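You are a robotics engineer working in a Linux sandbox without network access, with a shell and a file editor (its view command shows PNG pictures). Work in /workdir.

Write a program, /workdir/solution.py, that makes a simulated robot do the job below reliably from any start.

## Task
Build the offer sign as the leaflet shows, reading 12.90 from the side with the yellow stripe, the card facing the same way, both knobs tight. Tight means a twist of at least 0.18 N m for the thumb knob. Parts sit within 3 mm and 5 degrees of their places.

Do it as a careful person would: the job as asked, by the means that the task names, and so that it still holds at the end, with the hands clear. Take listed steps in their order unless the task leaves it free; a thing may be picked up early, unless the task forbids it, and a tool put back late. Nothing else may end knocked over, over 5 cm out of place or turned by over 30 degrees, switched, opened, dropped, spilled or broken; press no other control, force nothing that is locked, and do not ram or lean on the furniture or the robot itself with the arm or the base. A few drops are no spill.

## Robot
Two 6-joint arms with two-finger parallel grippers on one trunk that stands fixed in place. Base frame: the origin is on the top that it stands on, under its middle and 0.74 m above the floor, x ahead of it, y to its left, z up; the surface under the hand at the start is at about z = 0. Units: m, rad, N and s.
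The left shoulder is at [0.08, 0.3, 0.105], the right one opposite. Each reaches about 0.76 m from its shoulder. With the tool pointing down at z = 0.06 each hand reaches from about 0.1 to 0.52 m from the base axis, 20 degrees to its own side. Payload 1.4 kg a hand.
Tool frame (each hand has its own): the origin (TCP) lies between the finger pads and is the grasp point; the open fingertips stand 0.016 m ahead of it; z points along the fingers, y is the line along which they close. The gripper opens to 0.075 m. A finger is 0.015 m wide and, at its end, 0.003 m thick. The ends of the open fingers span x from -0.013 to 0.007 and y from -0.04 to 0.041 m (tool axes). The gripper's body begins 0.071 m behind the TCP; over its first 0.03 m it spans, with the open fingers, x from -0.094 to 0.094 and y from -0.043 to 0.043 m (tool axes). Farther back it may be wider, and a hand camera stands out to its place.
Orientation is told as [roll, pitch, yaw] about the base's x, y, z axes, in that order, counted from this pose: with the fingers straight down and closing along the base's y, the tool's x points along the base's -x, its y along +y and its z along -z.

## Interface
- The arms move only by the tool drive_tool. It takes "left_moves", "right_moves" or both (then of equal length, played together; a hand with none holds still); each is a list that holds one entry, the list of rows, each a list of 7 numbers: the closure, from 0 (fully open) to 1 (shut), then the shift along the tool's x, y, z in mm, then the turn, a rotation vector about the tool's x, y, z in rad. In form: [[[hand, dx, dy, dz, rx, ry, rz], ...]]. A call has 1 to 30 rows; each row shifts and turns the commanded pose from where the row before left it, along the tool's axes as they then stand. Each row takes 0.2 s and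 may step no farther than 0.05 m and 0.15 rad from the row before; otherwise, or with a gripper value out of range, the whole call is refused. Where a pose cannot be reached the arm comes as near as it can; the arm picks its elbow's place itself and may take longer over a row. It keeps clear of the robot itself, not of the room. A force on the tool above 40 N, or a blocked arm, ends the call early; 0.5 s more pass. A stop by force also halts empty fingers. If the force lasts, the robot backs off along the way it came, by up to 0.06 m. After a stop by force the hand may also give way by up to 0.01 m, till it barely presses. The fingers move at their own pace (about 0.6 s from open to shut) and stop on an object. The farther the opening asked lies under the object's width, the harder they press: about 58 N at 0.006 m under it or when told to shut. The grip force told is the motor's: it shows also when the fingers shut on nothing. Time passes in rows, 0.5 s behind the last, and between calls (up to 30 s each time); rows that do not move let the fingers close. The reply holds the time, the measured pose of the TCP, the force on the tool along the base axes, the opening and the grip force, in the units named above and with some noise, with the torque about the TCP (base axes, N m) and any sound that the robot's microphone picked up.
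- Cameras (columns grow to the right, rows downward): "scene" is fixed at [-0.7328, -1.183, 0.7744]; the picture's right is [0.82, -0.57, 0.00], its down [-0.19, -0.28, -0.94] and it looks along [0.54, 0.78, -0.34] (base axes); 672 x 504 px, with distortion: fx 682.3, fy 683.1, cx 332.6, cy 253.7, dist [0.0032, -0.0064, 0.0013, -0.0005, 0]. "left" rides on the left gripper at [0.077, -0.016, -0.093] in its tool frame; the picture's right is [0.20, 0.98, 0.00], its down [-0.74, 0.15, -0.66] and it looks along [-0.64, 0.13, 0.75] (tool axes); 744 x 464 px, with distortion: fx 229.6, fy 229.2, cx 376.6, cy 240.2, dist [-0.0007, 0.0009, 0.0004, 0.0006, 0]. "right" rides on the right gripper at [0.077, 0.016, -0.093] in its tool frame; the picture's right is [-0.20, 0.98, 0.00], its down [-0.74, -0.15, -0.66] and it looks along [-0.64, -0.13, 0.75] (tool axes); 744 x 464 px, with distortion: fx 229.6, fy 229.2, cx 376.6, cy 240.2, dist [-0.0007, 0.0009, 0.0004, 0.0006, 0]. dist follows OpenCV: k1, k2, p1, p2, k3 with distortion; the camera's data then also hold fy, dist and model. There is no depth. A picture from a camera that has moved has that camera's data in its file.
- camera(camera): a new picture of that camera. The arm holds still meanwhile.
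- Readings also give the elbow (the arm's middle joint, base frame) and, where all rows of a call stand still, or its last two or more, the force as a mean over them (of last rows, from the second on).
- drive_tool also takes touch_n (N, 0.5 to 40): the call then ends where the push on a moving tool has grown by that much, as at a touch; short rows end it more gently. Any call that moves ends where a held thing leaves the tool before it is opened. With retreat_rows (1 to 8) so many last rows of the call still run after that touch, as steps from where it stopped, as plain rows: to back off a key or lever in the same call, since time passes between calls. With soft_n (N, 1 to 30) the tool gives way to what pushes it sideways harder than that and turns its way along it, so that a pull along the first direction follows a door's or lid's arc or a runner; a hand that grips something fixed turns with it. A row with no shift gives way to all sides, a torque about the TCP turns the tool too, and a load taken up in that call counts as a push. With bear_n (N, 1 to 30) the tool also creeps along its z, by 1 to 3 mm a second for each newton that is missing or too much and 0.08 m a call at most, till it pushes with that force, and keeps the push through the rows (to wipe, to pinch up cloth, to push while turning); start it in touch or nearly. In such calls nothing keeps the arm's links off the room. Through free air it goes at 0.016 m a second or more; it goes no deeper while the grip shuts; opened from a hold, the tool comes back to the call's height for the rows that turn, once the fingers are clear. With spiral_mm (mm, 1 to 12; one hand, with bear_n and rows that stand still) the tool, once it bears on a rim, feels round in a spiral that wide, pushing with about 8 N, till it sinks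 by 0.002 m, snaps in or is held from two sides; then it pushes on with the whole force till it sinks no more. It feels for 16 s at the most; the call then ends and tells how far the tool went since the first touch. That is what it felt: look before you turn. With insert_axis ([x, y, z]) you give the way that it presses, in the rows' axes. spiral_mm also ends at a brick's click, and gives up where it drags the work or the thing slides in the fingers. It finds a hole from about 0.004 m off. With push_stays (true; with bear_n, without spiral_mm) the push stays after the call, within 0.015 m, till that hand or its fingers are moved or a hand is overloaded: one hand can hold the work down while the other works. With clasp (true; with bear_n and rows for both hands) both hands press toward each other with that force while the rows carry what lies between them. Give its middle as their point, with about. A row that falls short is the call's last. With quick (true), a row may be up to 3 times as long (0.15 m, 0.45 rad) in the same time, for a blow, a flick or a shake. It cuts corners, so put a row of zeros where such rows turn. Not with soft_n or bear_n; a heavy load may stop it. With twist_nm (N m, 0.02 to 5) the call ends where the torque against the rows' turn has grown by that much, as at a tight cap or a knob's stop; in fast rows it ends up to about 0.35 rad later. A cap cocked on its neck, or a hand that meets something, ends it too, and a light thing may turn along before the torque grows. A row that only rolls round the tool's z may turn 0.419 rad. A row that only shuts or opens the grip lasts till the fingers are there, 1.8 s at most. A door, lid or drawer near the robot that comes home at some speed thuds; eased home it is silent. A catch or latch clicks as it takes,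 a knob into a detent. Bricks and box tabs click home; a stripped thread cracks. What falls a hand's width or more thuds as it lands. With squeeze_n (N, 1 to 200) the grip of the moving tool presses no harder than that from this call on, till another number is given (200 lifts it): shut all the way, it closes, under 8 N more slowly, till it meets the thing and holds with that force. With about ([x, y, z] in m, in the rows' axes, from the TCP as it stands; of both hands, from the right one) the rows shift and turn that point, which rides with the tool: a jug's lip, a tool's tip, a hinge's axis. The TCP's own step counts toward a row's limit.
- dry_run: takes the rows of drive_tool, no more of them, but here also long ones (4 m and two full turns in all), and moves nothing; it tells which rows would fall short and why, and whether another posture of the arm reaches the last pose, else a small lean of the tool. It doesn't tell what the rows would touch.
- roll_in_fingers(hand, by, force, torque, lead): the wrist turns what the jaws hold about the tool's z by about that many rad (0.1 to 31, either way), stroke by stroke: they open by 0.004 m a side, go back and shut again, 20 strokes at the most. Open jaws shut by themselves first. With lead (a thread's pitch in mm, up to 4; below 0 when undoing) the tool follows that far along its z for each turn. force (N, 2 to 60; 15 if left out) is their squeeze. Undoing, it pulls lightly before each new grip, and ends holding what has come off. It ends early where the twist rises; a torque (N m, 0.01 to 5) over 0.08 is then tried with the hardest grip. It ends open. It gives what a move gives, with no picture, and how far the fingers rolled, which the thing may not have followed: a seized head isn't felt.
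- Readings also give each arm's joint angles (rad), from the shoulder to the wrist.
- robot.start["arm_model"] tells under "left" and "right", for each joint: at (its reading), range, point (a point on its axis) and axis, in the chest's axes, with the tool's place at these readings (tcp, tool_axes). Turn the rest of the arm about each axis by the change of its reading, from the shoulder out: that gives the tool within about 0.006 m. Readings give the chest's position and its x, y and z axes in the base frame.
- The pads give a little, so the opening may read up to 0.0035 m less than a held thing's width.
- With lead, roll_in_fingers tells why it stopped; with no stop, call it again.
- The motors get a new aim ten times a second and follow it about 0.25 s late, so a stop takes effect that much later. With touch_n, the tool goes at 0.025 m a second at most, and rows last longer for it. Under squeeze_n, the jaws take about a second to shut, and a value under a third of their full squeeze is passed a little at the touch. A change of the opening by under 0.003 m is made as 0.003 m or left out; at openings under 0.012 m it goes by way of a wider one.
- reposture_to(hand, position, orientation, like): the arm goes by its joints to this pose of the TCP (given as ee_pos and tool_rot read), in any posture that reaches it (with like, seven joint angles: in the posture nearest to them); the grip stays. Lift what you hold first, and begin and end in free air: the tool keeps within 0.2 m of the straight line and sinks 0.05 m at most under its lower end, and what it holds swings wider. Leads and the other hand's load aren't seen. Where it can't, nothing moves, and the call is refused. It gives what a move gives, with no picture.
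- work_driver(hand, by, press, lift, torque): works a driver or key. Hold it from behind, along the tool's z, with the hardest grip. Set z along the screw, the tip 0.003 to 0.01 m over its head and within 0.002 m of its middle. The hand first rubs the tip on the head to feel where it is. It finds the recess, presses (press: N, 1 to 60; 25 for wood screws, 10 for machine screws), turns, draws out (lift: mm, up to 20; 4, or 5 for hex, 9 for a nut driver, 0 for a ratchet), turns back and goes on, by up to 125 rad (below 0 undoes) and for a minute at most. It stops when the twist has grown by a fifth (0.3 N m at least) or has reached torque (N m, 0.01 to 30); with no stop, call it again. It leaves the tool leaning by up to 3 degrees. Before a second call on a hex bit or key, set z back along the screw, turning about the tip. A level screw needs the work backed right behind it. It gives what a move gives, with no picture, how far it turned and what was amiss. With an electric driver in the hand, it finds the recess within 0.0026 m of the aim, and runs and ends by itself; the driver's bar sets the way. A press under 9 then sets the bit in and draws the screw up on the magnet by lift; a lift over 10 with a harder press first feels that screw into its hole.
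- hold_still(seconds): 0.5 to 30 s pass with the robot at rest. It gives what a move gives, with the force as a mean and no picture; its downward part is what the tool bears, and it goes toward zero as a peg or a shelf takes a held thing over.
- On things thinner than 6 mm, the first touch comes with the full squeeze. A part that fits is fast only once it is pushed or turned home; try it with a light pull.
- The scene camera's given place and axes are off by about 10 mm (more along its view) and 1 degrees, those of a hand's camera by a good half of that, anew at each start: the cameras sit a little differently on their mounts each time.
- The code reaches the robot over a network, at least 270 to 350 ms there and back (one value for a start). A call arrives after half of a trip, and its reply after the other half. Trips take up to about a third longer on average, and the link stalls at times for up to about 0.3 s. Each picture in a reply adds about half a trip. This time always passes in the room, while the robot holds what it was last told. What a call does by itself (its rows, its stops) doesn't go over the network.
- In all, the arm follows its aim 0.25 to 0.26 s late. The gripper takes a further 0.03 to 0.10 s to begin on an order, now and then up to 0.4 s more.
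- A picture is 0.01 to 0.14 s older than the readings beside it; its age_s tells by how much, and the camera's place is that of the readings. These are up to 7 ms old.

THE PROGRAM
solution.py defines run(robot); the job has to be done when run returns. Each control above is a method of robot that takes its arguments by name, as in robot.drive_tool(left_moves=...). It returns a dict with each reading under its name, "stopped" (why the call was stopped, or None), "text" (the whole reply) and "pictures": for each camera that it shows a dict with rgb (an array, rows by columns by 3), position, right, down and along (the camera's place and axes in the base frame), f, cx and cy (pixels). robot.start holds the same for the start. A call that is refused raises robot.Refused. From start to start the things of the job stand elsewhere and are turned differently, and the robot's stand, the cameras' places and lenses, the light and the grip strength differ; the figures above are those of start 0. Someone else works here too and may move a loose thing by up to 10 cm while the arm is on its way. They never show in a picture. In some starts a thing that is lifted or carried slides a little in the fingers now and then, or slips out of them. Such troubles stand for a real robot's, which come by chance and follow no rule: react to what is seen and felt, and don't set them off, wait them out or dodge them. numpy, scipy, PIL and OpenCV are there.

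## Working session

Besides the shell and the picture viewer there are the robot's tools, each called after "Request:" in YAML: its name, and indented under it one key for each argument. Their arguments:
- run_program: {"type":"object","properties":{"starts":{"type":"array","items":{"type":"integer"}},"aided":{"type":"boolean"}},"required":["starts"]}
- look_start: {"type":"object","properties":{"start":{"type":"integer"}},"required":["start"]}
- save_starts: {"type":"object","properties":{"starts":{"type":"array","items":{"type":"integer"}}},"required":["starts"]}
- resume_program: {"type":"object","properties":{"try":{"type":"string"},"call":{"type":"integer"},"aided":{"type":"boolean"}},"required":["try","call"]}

Start 0 reads:
clock: 0.0
left_ee_pos: [0.3977, 0.2931, 0.1128]
left_tool_rot: [-0.016, 0.011, 0.007]
left_force: [-0.4, -1.2, 0.5]
left_wrist_torque: [0.0, -0.03, 0.0]
left_finger_gap: 0.075
left_finger_force: 0.1
left_joint angles: [0.01, 0.44, 0.0, 1.337, 1.375, 1.553, 0.017]
left_elbow: [0.1919, 0.299, 0.3438]
right_ee_pos: [0.3985, -0.2929, 0.1215]
right_tool_rot: [0.016, 0.016, -0.008]
right_force: [-1.1, -0.5, -0.1]
right_wrist_torque: [0.0, -0.03, 0.0]
right_finger_gap: 0.075
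right_finger_force: 0.1
right_joint angles: [0.012, 0.45, 0.0, 1.288, 1.419, 1.555, 0.019]
right_elbow: [0.195, -0.298, 0.343]
chest position: [-0.0001, 0.0001, 0.1051]
chest axes: [[1.0, 0.0, 0.0], [0.0, 1.0, 0.0], [0.0, 0.0, 1.0]]
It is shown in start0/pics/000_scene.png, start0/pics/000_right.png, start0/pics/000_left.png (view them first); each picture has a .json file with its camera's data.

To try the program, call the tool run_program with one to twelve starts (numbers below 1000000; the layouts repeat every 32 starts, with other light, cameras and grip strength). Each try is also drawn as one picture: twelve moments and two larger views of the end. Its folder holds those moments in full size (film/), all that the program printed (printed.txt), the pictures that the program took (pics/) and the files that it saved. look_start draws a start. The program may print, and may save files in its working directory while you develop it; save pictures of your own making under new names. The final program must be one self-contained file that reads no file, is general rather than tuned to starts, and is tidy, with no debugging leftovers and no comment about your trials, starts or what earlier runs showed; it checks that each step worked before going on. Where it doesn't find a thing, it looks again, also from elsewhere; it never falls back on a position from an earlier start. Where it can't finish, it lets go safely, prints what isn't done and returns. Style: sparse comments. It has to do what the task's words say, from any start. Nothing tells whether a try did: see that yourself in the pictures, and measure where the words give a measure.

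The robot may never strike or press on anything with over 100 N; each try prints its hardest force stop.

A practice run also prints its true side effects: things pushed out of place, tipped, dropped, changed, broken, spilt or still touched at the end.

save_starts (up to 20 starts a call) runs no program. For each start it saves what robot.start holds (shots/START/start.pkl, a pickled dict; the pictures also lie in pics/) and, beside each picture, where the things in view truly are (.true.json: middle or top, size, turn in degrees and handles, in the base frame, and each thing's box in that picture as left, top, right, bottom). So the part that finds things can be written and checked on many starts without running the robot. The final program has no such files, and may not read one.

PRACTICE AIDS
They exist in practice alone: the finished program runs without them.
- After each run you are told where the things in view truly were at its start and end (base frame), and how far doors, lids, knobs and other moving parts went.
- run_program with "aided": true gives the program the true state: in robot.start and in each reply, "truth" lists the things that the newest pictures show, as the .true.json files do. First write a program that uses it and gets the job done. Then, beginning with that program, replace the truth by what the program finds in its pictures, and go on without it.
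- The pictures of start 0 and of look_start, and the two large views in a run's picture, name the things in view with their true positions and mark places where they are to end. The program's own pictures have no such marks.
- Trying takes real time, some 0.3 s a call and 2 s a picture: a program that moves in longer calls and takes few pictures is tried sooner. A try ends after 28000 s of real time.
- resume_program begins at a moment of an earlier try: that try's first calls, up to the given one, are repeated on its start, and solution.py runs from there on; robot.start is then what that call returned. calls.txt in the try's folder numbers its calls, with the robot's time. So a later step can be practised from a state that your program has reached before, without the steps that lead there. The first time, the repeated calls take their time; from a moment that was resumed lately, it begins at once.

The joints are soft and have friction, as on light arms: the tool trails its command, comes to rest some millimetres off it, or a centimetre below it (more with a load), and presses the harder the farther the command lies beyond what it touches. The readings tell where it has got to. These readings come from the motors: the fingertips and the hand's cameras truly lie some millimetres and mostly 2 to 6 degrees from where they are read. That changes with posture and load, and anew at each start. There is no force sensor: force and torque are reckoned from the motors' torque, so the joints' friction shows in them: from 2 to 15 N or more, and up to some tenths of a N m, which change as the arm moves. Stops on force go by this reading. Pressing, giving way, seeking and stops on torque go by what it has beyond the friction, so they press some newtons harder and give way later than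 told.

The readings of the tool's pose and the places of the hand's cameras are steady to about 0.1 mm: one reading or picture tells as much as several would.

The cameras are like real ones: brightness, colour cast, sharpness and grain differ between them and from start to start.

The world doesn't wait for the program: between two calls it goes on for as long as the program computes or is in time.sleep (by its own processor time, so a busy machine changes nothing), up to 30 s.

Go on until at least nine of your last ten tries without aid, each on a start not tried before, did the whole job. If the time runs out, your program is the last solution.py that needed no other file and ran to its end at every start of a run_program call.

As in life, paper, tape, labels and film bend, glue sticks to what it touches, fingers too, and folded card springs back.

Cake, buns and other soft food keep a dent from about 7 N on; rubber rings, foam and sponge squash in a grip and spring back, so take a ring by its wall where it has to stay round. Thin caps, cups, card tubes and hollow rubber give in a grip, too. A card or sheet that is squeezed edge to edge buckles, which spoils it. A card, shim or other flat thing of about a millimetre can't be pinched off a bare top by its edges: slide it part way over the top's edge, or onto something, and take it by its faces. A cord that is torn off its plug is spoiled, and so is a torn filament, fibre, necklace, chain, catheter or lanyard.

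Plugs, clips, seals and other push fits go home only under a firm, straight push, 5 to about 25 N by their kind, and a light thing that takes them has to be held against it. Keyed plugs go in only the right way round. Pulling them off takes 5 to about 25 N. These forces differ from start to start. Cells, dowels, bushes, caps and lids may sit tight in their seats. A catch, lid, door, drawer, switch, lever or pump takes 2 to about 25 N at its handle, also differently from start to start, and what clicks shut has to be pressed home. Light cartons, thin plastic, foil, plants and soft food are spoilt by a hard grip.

```bash
cd /workdir; ls -laR . | head -50; for f in start0/pics/*.json; do echo $f; cat $f; echo; done; nproc; free -g; python3 -V; pip list 2>/dev/null
```

```text
.:
total 16
drwxr-xr-x  4 agent agent 4096 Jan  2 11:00 .
drwxr-xr-x 22 root  root  4096 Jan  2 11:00 ..
drwxr-xr-x  2 agent agent 4096 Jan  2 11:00 pics
drwxr-xr-x  3 agent agent 4096 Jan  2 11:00 start0

./pics:
total 8
drwxr-xr-x 2 agent agent 4096 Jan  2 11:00 .
drwxr-xr-x 4 agent agent 4096 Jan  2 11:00 ..

./start0:
total 12
drwxr-xr-x 3 agent agent 4096 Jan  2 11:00 .
drwxr-xr-x 4 agent agent 4096 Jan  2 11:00 ..
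drwxr-xr-x 2 agent agent 4096 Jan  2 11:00 pics

./start0/pics:
total 1436
drwxr-xr-x 2 agent agent   4096 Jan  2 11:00 .
drwxr-xr-x 3 agent agent   4096 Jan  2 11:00 ..
-rw-r--r-- 1 agent agent    274 Jan  1  1970 000_left.json
-rw-r--r-- 1 agent agent 420763 Jan  1  1970 000_left.png
-rw-r--r-- 1 agent agent    277 Jan  1  1970 000_right.json
-rw-r--r-- 1 agent agent 511615 Jan  1  1970 000_right.png
-rw-r--r-- 1 agent agent    278 Jan  1  1970 000_scene.json
-rw-r--r-- 1 agent agent 516014 Jan  1  1970 000_scene.png
start0/pics/000_left.json
{"position": [0.3212, 0.277, 0.2077], "right": [-0.2095, 0.9777, -0.0127], "down": [0.7452, 0.168, 0.6452], "along": [0.633, 0.1257, -0.7639], "f": 229.6, "cx": 376.6, "cy": 240.2, "fy": 229.2, "dist": [-0.0007, 0.0009, 0.0004, 0.0006, 0], "model": "radial", "age_s": 0.031}
start0/pics/000_right.json
{"position": [0.3231, -0.2766, 0.2168], "right": [0.2113, 0.9773, 0.0133], "down": [0.7483, -0.1705, 0.641], "along": [0.6287, -0.1255, -0.7674], "f": 229.6, "cx": 376.6, "cy": 240.2, "fy": 229.2, "dist": [-0.0007, 0.0009, 0.0004, 0.0006, 0], "model": "radial", "age_s": 0.016}
start0/pics/000_scene.json
{"position": [-0.7328, -1.183, 0.7744], "right": [0.8231, -0.5679, 0.0], "down": [-0.1903, -0.2758, -0.9422], "along": [0.5351, 0.7755, -0.3351], "f": 682.3, "cx": 332.6, "cy": 253.7, "fy": 683.1, "dist": [0.0032, -0.0064, 0.0013, -0.0005, 0], "model": "radial", "age_s": 0.104}
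2
               total        used        free      shared  buff/cache   available
Mem:               3           0           3           0           0           3
Swap:              0           0           0
Python 3.13.15
```

View /workdir/start0/pics/000_scene.png

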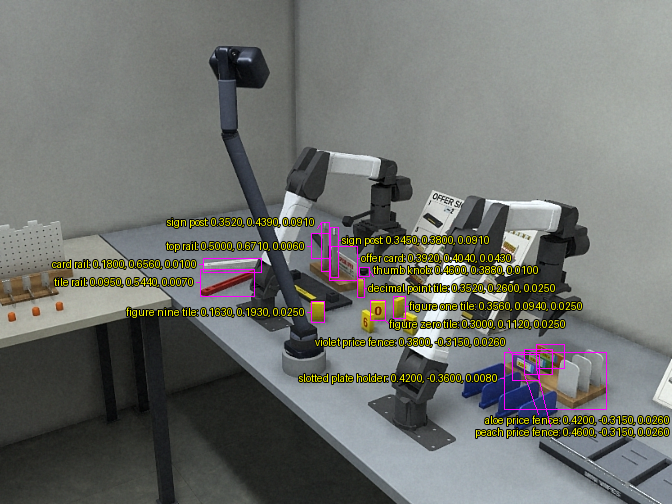

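View /workdir/start0/pics/000_right.png

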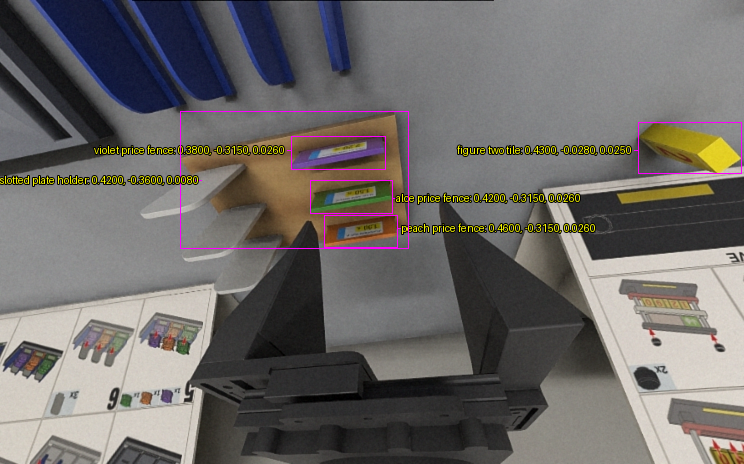

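View /workdir/start0/pics/000_left.png

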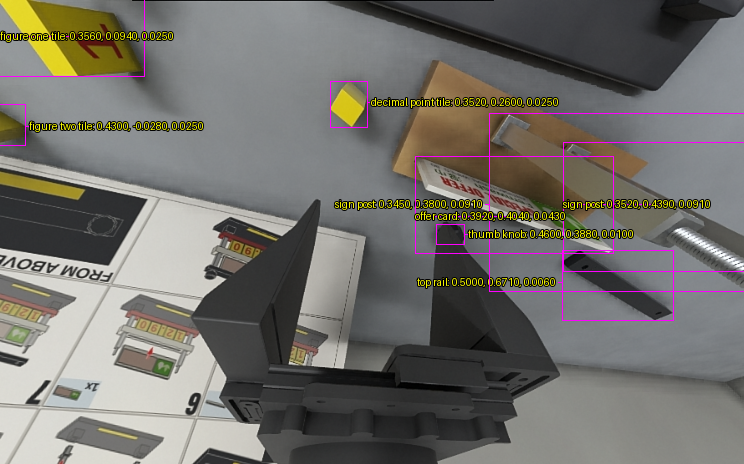

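Request:
save_starts:
  starts: [0,1,2,3,4,5,6,7,8,9,10,11,12,13,14,15]

```text
shots/0: start.pkl, pics/000_scene.true.json, pics/000_right.true.json, pics/000_left.true.json
shots/1: start.pkl, pics/000_scene.true.json, pics/000_right.true.json, pics/000_left.true.json
shots/2: start.pkl, pics/000_scene.true.json, pics/000_right.true.json, pics/000_left.true.json
shots/3: start.pkl, pics/000_scene.true.json, pics/000_right.true.json, pics/000_left.true.json
shots/4: start.pkl, pics/000_scene.true.json, pics/000_right.true.json, pics/000_left.true.json
shots/5: start.pkl, pics/000_scene.true.json, pics/000_right.true.json, pics/000_left.true.json
shots/6: start.pkl, pics/000_scene.true.json, pics/000_right.true.json, pics/000_left.true.json
shots/7: start.pkl, pics/000_scene.true.json, pics/000_right.true.json, pics/000_left.true.json
shots/8: start.pkl, pics/000_scene.true.json, pics/000_right.true.json, pics/000_left.true.json
shots/9: start.pkl, pics/000_scene.true.json, pics/000_right.true.json, pics/000_left.true.json
shots/10: start.pkl, pics/000_scene.true.json, pics/000_right.true.json, pics/000_left.true.json
shots/11: start.pkl, pics/000_scene.true.json, pics/000_right.true.json, pics/000_left.true.json
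shots/12: start.pkl, pics/000_scene.true.json, pics/000_right.true.json, pics/000_left.true.json
shots/13: start.pkl, pics/000_scene.true.json, pics/000_right.true.json, pics/000_left.true.json
shots/14: start.pkl, pics/000_scene.true.json, pics/000_right.true.json, pics/000_left.true.json
shots/15: start.pkl, pics/000_scene.true.json, pics/000_right.true.json, pics/000_left.true.json
```

Request:
look_start:
  start: 1

```text
clock: 0.0
left_ee_pos: [0.3977, 0.2936, 0.1205]
left_tool_rot: [-0.012, 0.01, 0.005]
left_force: [0.0, 0.0, -0.6]
left_wrist_torque: [-0.04, -0.01, 0.03]
left_finger_gap: 0.0749
left_finger_force: 0.1
left_joint angles: [0.01, 0.442, 0.0, 1.306, 1.407, 1.559, 0.016]
left_elbow: [0.1931, 0.2991, 0.3441]
right_ee_pos: [0.3979, -0.2929, 0.1209]
right_tool_rot: [0.016, 0.021, -0.005]
right_force: [0.2, 0.0, 0.0]
right_wrist_torque: [0.0, -0.03, -0.01]
right_finger_gap: 0.0749
right_finger_force: 0.0
right_joint angles: [0.01, 0.454, 0.0, 1.288, 1.421, 1.555, 0.016]
right_elbow: [0.1957, -0.2979, 0.342]
chest position: [-0.0, -0.0, 0.105]
chest axes: [[1.0, 0.0, 0.0], [0.0, 1.0, 0.0], [0.0, 0.0, 1.0]]
pictures: runs/002_start1/pics/000_scene.png, runs/002_start1/pics/000_right.png, runs/002_start1/pics/000_left.png
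```

```bash
cd /workdir; ls -R shots/0; for f in shots/0/pics/*.true.json; do echo $f; cat $f; echo; done; python3 -c "
import pickle
s=pickle.load(open('shots/0/start.pkl','rb'))
for k,v in s.items():
    if k=='pictures':
        for c,p in v.items(): print(c,{a:(b if a!='rgb' else b.shape) for a,b in p.items()})
    else: print(k,':',v)
"; python3 -c "
import numpy,scipy,cv2,PIL;print(numpy.__version__,scipy.__version__,cv2.__version__,PIL.__version__)
import importlib
for m in ['matplotlib','sklearn','torch','skimage','mujoco','numba']:
    try: importlib.import_module(m); print(m,'yes')
    except Exception as e: print(m,'no')
"; which gcc g++ cc
```

```text
shots/0:
pics
start.pkl

shots/0/pics:
000_left.json
000_left.png
000_left.true.json
000_right.json
000_right.png
000_right.true.json
000_scene.json
000_scene.png
000_scene.true.json
shots/0/pics/000_left.true.json
{"time_s": 0.0, "things": [{"name": "tile rail", "centre": [0.095, 0.544, 0.007], "size": [0.236, 0.024, 0.014], "yaw": 16.0, "tilt": 0, "foot_top_z": [0.0, 0.014]}, {"name": "card rail", "centre": [0.18, 0.656, 0.01], "size": [0.236, 0.024, 0.02], "yaw": -18.0, "tilt": 0, "foot_top_z": [0.0, 0.02]}, {"name": "top rail", "centre": [0.5, 0.671, 0.006], "size": [0.236, 0.024, 0.012], "yaw": 72.0, "tilt": 0, "foot_top_z": [0.0, 0.012], "box": [562, 250, 673, 320]}, {"name": "sign post", "centre": [0.352, 0.439, 0.091], "size": [0.02, 0.02, 0.17], "yaw": -97.0, "tilt": 0, "foot_top_z": [0.006, 0.176], "box": [563, 142, 768, 271]}, {"name": "sign post", "centre": [0.345, 0.38, 0.091], "size": [0.02, 0.02, 0.17], "yaw": -97.0, "tilt": 0, "foot_top_z": [0.006, 0.176], "box": [489, 113, 768, 291]}, {"name": "offer card", "centre": [0.392, 0.404, 0.043], "size": [0.17, 0.004, 0.062], "yaw": -97.0, "tilt": 0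, "foot_top_z": [0.012, 0.074], "box": [415, 156, 613, 253]}, {"name": "figure one tile", "centre": [0.356, 0.094, 0.025], "size": [0.031, 0.014, 0.05], "yaw": -168.0, "tilt": 0, "foot_top_z": [0.0, 0.05], "box": [-3, -1, 144, 76]}, {"name": "figure two tile", "centre": [0.43, -0.028, 0.025], "size": [0.035, 0.014, 0.05], "yaw": 53.0, "tilt": 0, "foot_top_z": [0.0, 0.05], "box": [-12, 104, 25, 145]}, {"name": "decimal point tile", "centre": [0.352, 0.26, 0.025], "size": [0.017, 0.014, 0.05], "yaw": 64.0, "tilt": 0, "foot_top_z": [0.0, 0.05], "box": [330, 81, 367, 127]}, {"name": "figure nine tile", "centre": [0.163, 0.193, 0.025], "size": [0.036, 0.014, 0.05], "yaw": 140.0, "tilt": 0, "foot_top_z": [0.0, 0.05]}, {"name": "figure zero tile", "centre": [0.3, 0.112, 0.025], "size": [0.037, 0.014, 0.05], "yaw": -31.0, "tilt": 0, "foot_top_z": [0.0, 0.05]}, {"name": "thumb knob", "centre": [0.46, 0.388, 0.01], "size": [0.028, 0.028, 0.02], "yaw": 172.0, "tilt": 0, "foot_top_z": [0.0, 0.02], "box": [436, 224, 464, 244]}, {"name": "violet price fence", "centre": [0.38, -0.315, 0.026], "size": [0.072, 0.004, 0.04], "yaw": -90.0, "tilt": 0, "foot_top_z": [0.006, 0.046]}, {"name": "aloe price fence", "centre": [0.42, -0.315, 0.026], "size": [0.072, 0.004, 0.04], "yaw": -90.0, "tilt": 0, "foot_top_z": [0.006, 0.046]}, {"name": "peach price fence", "centre": [0.46, -0.315, 0.026], "size": [0.072, 0.004, 0.04], "yaw": -90.0, "tilt": 0, "foot_top_z": [0.006, 0.046]}, {"name": "slotted plate holder", "centre": [0.42, -0.36, 0.008], "size": [0.189, 0.112, 0.016], "yaw": -90.0, "tilt": 0, "foot_top_z": [0.0, 0.016]}]}
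shots/0/pics/000_right.true.json
{"time_s": 0.0, "things": [{"name": "tile rail", "centre": [0.095, 0.544, 0.007], "size": [0.236, 0.024, 0.014], "yaw": 16.0, "tilt": 0, "foot_top_z": [0.0, 0.014]}, {"name": "card rail", "centre": [0.18, 0.656, 0.01], "size": [0.236, 0.024, 0.02], "yaw": -18.0, "tilt": 0, "foot_top_z": [0.0, 0.02]}, {"name": "top rail", "centre": [0.5, 0.671, 0.006], "size": [0.236, 0.024, 0.012], "yaw": 72.0, "tilt": 0, "foot_top_z": [0.0, 0.012]}, {"name": "sign post", "centre": [0.352, 0.439, 0.091], "size": [0.02, 0.02, 0.17], "yaw": -97.0, "tilt": 0, "foot_top_z": [0.006, 0.176]}, {"name": "sign post", "centre": [0.345, 0.38, 0.091], "size": [0.02, 0.02, 0.17], "yaw": -97.0, "tilt": 0, "foot_top_z": [0.006, 0.176]}, {"name": "offer card", "centre": [0.392, 0.404, 0.043], "size": [0.17, 0.004, 0.062], "yaw": -97.0, "tilt": 0, "foot_top_z": [0.012, 0.074]}, {"name": "figure one tile", "centre": [0.356, 0.094, 0.025], "size": [0.031, 0.014, 0.05], "yaw": -168.0, "tilt": 0, "foot_top_z": [0.0, 0.05]}, {"name": "figure two tile", "centre": [0.43, -0.028, 0.025], "size": [0.035, 0.014, 0.05], "yaw": 53.0, "tilt": 0, "foot_top_z": [0.0, 0.05], "box": [638, 122, 741, 173]}, {"name": "decimal point tile", "centre": [0.352, 0.26, 0.025], "size": [0.017, 0.014, 0.05], "yaw": 64.0, "tilt": 0, "foot_top_z": [0.0, 0.05]}, {"name": "figure nine tile", "centre": [0.163, 0.193, 0.025], "size": [0.036, 0.014, 0.05], "yaw": 140.0, "tilt": 0, "foot_top_z": [0.0, 0.05]}, {"name": "figure zero tile", "centre": [0.3, 0.112, 0.025], "size": [0.037, 0.014, 0.05], "yaw": -31.0, "tilt": 0, "foot_top_z": [0.0, 0.05]}, {"name": "thumb knob", "centre": [0.46, 0.388, 0.01], "size": [0.028, 0.028, 0.02], "yaw": 172.0, "tilt": 0, "foot_top_z": [0.0, 0.02]}, {"name": "violet price fence",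 "centre": [0.38, -0.315, 0.026], "size": [0.072, 0.004, 0.04], "yaw": -90.0, "tilt": 0, "foot_top_z": [0.006, 0.046], "box": [291, 136, 385, 169]}, {"name": "aloe price fence", "centre": [0.42, -0.315, 0.026], "size": [0.072, 0.004, 0.04], "yaw": -90.0, "tilt": 0, "foot_top_z": [0.006, 0.046], "box": [310, 180, 392, 213]}, {"name": "peach price fence", "centre": [0.46, -0.315, 0.026], "size": [0.072, 0.004, 0.04], "yaw": -90.0, "tilt": 0, "foot_top_z": [0.006, 0.046], "box": [324, 215, 397, 247]}, {"name": "slotted plate holder", "centre": [0.42, -0.36, 0.008], "size": [0.189, 0.112, 0.016], "yaw": -90.0, "tilt": 0, "foot_top_z": [0.0, 0.016], "box": [180, 111, 408, 248]}]}
shots/0/pics/000_scene.true.json
{"time_s": 0.0, "things": [{"name": "tile rail", "centre": [0.095, 0.544, 0.007], "size": [0.236, 0.024, 0.014], "yaw": 16.0, "tilt": 0, "foot_top_z": [0.0, 0.014], "box": [200, 269, 254, 296]}, {"name": "card rail", "centre": [0.18, 0.656, 0.01], "size": [0.236, 0.024, 0.02], "yaw": -18.0, "tilt": 0, "foot_top_z": [0.0, 0.02], "box": [203, 258, 261, 272]}, {"name": "top rail", "centre": [0.5, 0.671, 0.006], "size": [0.236, 0.024, 0.012], "yaw": 72.0, "tilt": 0, "foot_top_z": [0.0, 0.012], "box": [311, 233, 329, 258]}, {"name": "sign post", "centre": [0.352, 0.439, 0.091], "size": [0.02, 0.02, 0.17], "yaw": -97.0, "tilt": 0, "foot_top_z": [0.006, 0.176], "box": [321, 222, 329, 271]}, {"name": "sign post", "centre": [0.345, 0.38, 0.091], "size": [0.02, 0.02, 0.17], "yaw": -97.0, "tilt": 0, "foot_top_z": [0.006, 0.176], "box": [330, 227, 338, 277]}, {"name": "offer card", "centre": [0.392, 0.404, 0.043], "size": [0.17, 0.004, 0.062], "yaw": -97.0, "tilt": 0, "foot_top_z": [0.012, 0.074], "box": [329, 246, 357, 280]}, {"name": "figure one tile", "centre": [0.356, 0.094,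 0.025], "size": [0.031, 0.014, 0.05], "yaw": -168.0, "tilt": 0, "foot_top_z": [0.0, 0.05], "box": [393, 296, 405, 318]}, {"name": "figure two tile", "centre": [0.43, -0.028, 0.025], "size": [0.035, 0.014, 0.05], "yaw": 53.0, "tilt": 0, "foot_top_z": [0.0, 0.05]}, {"name": "decimal point tile", "centre": [0.352, 0.26, 0.025], "size": [0.017, 0.014, 0.05], "yaw": 64.0, "tilt": 0, "foot_top_z": [0.0, 0.05], "box": [357, 278, 364, 297]}, {"name": "figure nine tile", "centre": [0.163, 0.193, 0.025], "size": [0.036, 0.014, 0.05], "yaw": 140.0, "tilt": 0, "foot_top_z": [0.0, 0.05], "box": [311, 301, 324, 322]}, {"name": "figure zero tile", "centre": [0.3, 0.112, 0.025], "size": [0.037, 0.014, 0.05], "yaw": -31.0, "tilt": 0, "foot_top_z": [0.0, 0.05], "box": [370, 300, 385, 320]}, {"name": "thumb knob", "centre": [0.46, 0.388, 0.01], "size": [0.028, 0.028, 0.02], "yaw": 172.0, "tilt": 0, "foot_top_z": [0.0, 0.02], "box": [359, 267, 369, 276]}, {"name": "violet price fence", "centre": [0.38, -0.315, 0.026], "size": [0.072, 0.004, 0.04], "yaw": -90.0, "tilt": 0, "foot_top_z": [0.006, 0.046], "box": [512, 354, 539, 380]}, {"name": "aloe price fence", "centre": [0.42, -0.315, 0.026], "size": [0.072, 0.004, 0.04], "yaw": -90.0, "tilt": 0, "foot_top_z": [0.006, 0.046], "box": [524, 349, 552, 374]}, {"name": "peach price fence", "centre": [0.46, -0.315, 0.026], "size": [0.072, 0.004, 0.04], "yaw": -90.0, "tilt": 0, "foot_top_z": [0.006, 0.046], "box": [536, 344, 564, 368]}, {"name": "slotted plate holder", "centre": [0.42, -0.36, 0.008], "size": [0.189, 0.112, 0.016], "yaw": -90.0, "tilt": 0, "foot_top_z": [0.0, 0.016], "box": [504, 352, 606, 409]}]}
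stopped : None
text : clock: 0.0
left_ee_pos: [0.3977, 0.2931, 0.1128]
left_tool_rot: [-0.016, 0.011, 0.007]
left_force: [-0.4, -1.2, 0.5]
left_wrist_torque: [0.0, -0.03, 0.0]
left_finger_gap: 0.075
left_finger_force: 0.1
left_joint angles: [0.01, 0.44, 0.0, 1.337, 1.375, 1.553, 0.017]
left_elbow: [0.1919, 0.299, 0.3438]
right_ee_pos: [0.3985, -0.2929, 0.1215]
right_tool_rot: [0.016, 0.016, -0.008]
right_force: [-1.1, -0.5, -0.1]
right_wrist_torque: [0.0, -0.03, 0.0]
right_finger_gap: 0.075
right_finger_force: 0.1
right_joint angles: [0.012, 0.45, 0.0, 1.288, 1.419, 1.555, 0.019]
right_elbow: [0.195, -0.298, 0.343]
chest position: [-0.0001, 0.0001, 0.1051]
chest axes: [[1.0, 0.0, 0.0], [0.0, 1.0, 0.0], [0.0, 0.0, 1.0]]
clock : 0.0
left_ee_pos : [0.3977, 0.2931, 0.1128]
left_tool_rot : [-0.016, 0.011, 0.007]
left_force : [-0.4, -1.2, 0.5]
left_wrist_torque : [0.0, -0.03, 0.0]
left_finger_gap : 0.075
left_finger_force : 0.1
left_joint angles : [0.01, 0.44, 0.0, 1.337, 1.375, 1.553, 0.017]
left_elbow : [0.1919, 0.299, 0.3438]
right_ee_pos : [0.3985, -0.2929, 0.1215]
right_tool_rot : [0.016, 0.016, -0.008]
right_force : [-1.1, -0.5, -0.1]
right_wrist_torque : [0.0, -0.03, 0.0]
right_finger_gap : 0.075
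right_finger_force : 0.1
right_joint angles : [0.012, 0.45, 0.0, 1.288, 1.419, 1.555, 0.019]
right_elbow : [0.195, -0.298, 0.343]
chest position : [-0.0001, 0.0001, 0.1051]
chest axes : [[1.0, 0.0, 0.0], [0.0, 1.0, 0.0], [0.0, 0.0, 1.0]]
scene {'position': array([-0.7328, -1.183 ,  0.7744]), 'right': array([ 0.8231, -0.5679,  0.    ]), 'down': array([-0.1903, -0.2758, -0.9422]), 'along': array([ 0.5351,  0.7755, -0.3351]), 'f': 682.3, 'cx': 332.6, 'cy': 253.7, 'fy': 683.1, 'dist': array([ 0.0032, -0.0064,  0.0013, -0.0005,  0.    ]), 'model': 'radial', 'age_s': 0.104, 'rgb': (504, 672, 3)}
right {'position': array([ 0.3231, -0.2766,  0.2168]), 'right': array([0.2113, 0.9773, 0.0133]), 'down': array([ 0.7483, -0.1705,  0.641 ]), 'along': array([ 0.6287, -0.1255, -0.7674]), 'f': 229.6, 'cx': 376.6, 'cy': 240.2, 'fy': 229.2, 'dist': array([-0.0007,  0.0009,  0.0004,  0.0006,  0.    ]), 'model': 'radial', 'age_s': 0.016, 'rgb': (464, 744, 3)}
left {'position': array([0.3212, 0.277 , 0.2077]), 'right': array([-0.2095,  0.9777, -0.0127]), 'down': array([0.7452, 0.168 , 0.6452]), 'along': array([ 0.633 ,  0.1257, -0.7639]), 'f': 229.6, 'cx': 376.6, 'cy': 240.2, 'fy': 229.2, 'dist': array([-0.0007,  0.0009,  0.0004,  0.0006,  0.    ]), 'model': 'radial', 'age_s': 0.031, 'rgb': (464, 744, 3)}
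arm_model : {'left': {'at': [0.01047, 0.43912, 0.0, 1.33727, 1.37549, 1.55404, 0.01728], 'range': [[-2.58309, 3.01942], [-1.53589, 2.05949], [0.0, 0.0], [0.03491, 3.05433], [-1.53589, 1.53589], [0.03491, 3.10669], [-2.05949, 2.05949]], 'point': [[0.06, 0.3, -0.0409], [0.08, 0.2998, 0.0], [0.08, 0.2998, 0.0], [0.1922, 0.2986, 0.239], [0.4443, 0.2959, 0.2477], [0.483, 0.2955, 0.1733], [0.4432, 0.2954, 0.1384]], 'axis': [[0.0, 0.0, -1.0], [0.0105, 0.9999, 0.0], [0.0, 0.0, 0.0], [0.0105, 0.9999, 0.0], [0.0105, 0.9999, 0.0], [0.9999, -0.0105, -0.0104], [0.0105, 0.0166, 0.9998]], 'slides': [False, False, False, False, False, False, False], 'tcp': [0.3978, 0.2929, 0.0079], 'tool_axes': [[-0.9999, -0.0067, 0.0107], [-0.0068, 0.9998, -0.0166], [-0.0105, -0.0166, -0.9998]]}, 'right': {'at': [0.01134, 0.45012, 0.0, 1.28858, 1.41843, 1.55456, 0.01937], 'range': [[-2.58309, 3.01942], [-1.53589, 2.05949], [0.0, 0.0], [0.03491, 3.05433], [-1.53589, 1.53589], [0.03491, 3.10669], [-2.05949, 2.05949]], 'point': [[0.06, -0.3, -0.0409], [0.08, -0.2997, 0.0], [0.08, -0.2997, 0.0], [0.1949, -0.2984, 0.2377], [0.4464, -0.2956, 0.2559], [0.4848, -0.2952, 0.1813], [0.4447, -0.2951, 0.1467]], 'axis': [[0.0, 0.0, 1.0], [-0.0114, 0.9999, 0.0], [0.0, 0.0, 0.0], [-0.0114, 0.9999, 0.0], [-0.0114, 0.9999, 0.0], [-0.9998, -0.0114, 0.0157], [-0.0158, 0.0161, -0.9997]], 'slides': [False, False, False, False, False, False, False], 'tcp': [0.3986, -0.2926, 0.0164], 'tool_axes': [[-0.9998, 0.0081, 0.016], [0.0083, 0.9998, 0.016], [-0.0158, 0.0161, -0.9997]]}}
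2.3.5 1.16.1 4.12.0 12.3.0
matplotlib no
sklearn no
torch no
skimage no
mujoco yes
numba nowhich: no gcc in (/usr/local/sbin:/usr/local/bin:/usr/sbin:/usr/bin:/sbin:/bin)
which: no g++ in (/usr/local/sbin:/usr/local/bin:/usr/sbin:/usr/bin:/sbin:/bin)
which: no cc in (/usr/local/sbin:/usr/local/bin:/usr/sbin:/usr/bin:/sbin:/bin)
```

View /workdir/runs/002_start1/pics/000_scene.png

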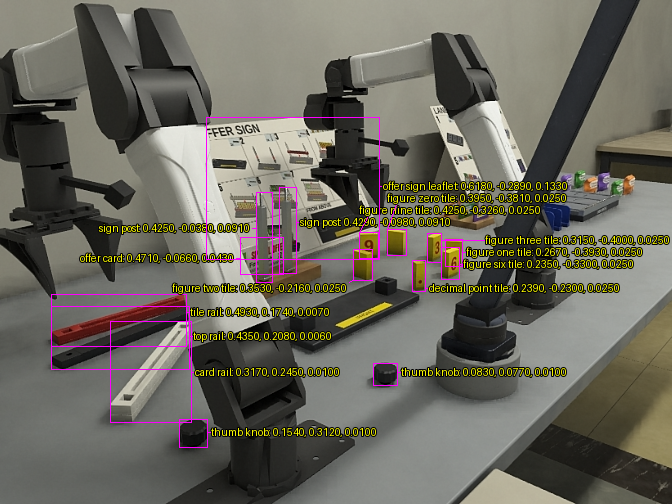

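View /workdir/runs/002_start1/pics/000_left.png

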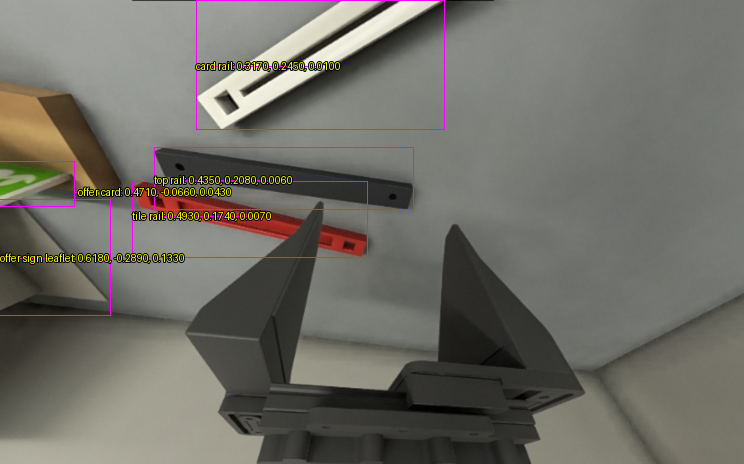

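Request:
save_starts:
  starts: [16,17,18,19,20,21,22,23,24,25,26,27,28,29,30,31]

```text
shots/16: start.pkl, pics/000_scene.true.json, pics/000_right.true.json, pics/000_left.true.json
shots/17: start.pkl, pics/000_scene.true.json, pics/000_right.true.json, pics/000_left.true.json
shots/18: start.pkl, pics/000_scene.true.json, pics/000_right.true.json, pics/000_left.true.json
shots/19: start.pkl, pics/000_scene.true.json, pics/000_right.true.json, pics/000_left.true.json
shots/20: start.pkl, pics/000_scene.true.json, pics/000_right.true.json, pics/000_left.true.json
shots/21: start.pkl, pics/000_scene.true.json, pics/000_right.true.json, pics/000_left.true.json
shots/22: start.pkl, pics/000_scene.true.json, pics/000_right.true.json, pics/000_left.true.json
shots/23: start.pkl, pics/000_scene.true.json, pics/000_right.true.json, pics/000_left.true.json
shots/24: start.pkl, pics/000_scene.true.json, pics/000_right.true.json, pics/000_left.true.json
shots/25: start.pkl, pics/000_scene.true.json, pics/000_right.true.json, pics/000_left.true.json
shots/26: start.pkl, pics/000_scene.true.json, pics/000_right.true.json, pics/000_left.true.json
shots/27: start.pkl, pics/000_scene.true.json, pics/000_right.true.json, pics/000_left.true.json
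shots/28: start.pkl, pics/000_scene.true.json, pics/000_right.true.json, pics/000_left.true.json
shots/29: start.pkl, pics/000_scene.true.json, pics/000_right.true.json, pics/000_left.true.json
shots/30: start.pkl, pics/000_scene.true.json, pics/000_right.true.json, pics/000_left.true.json
shots/31: start.pkl, pics/000_scene.true.json, pics/000_right.true.json, pics/000_left.true.json
```

```bash
cd /workdir; mkdir -p tools view; cat > tools/mont.py <<'E'
import sys,cv2,numpy as np
def mont(files,out,cols=2,scale=1.0,labels=None):
    ims=[cv2.imread(f) if isinstance(f,str) else f for f in files]
    ims=[cv2.resize(i,None,fx=scale,fy=scale,interpolation=cv2.INTER_AREA if scale<1 else cv2.INTER_CUBIC) for i in ims]
    h=max(i.shape[0] for i in ims);w=max(i.shape[1] for i in ims)
    rows=(len(ims)+cols-1)//cols
    M=np.zeros((rows*h,cols*w,3),np.uint8)
    for k,i in enumerate(ims):
        M[k//cols*h:k//cols*h+i.shape[0],k%cols*w:k%cols*w+i.shape[1]]=i
        l=labels[k] if labels else (files[k][-28:] if isinstance(files[k],str) else str(k))
        cv2.putText(M,l,(k%cols*w+4,k//cols*h+14),0,0.45,(0,255,255),1)
    cv2.imwrite(out,M)
if __name__=='__main__':
    mont(sys.argv[4:],sys.argv[1],int(sys.argv[2]),float(sys.argv[3]))
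E
python3 tools/mont.py view/a.png 3 0.9 shots/{2,3,4,5,6,7,8,9,10}/pics/000_scene.png
```

```text
(no output)
```

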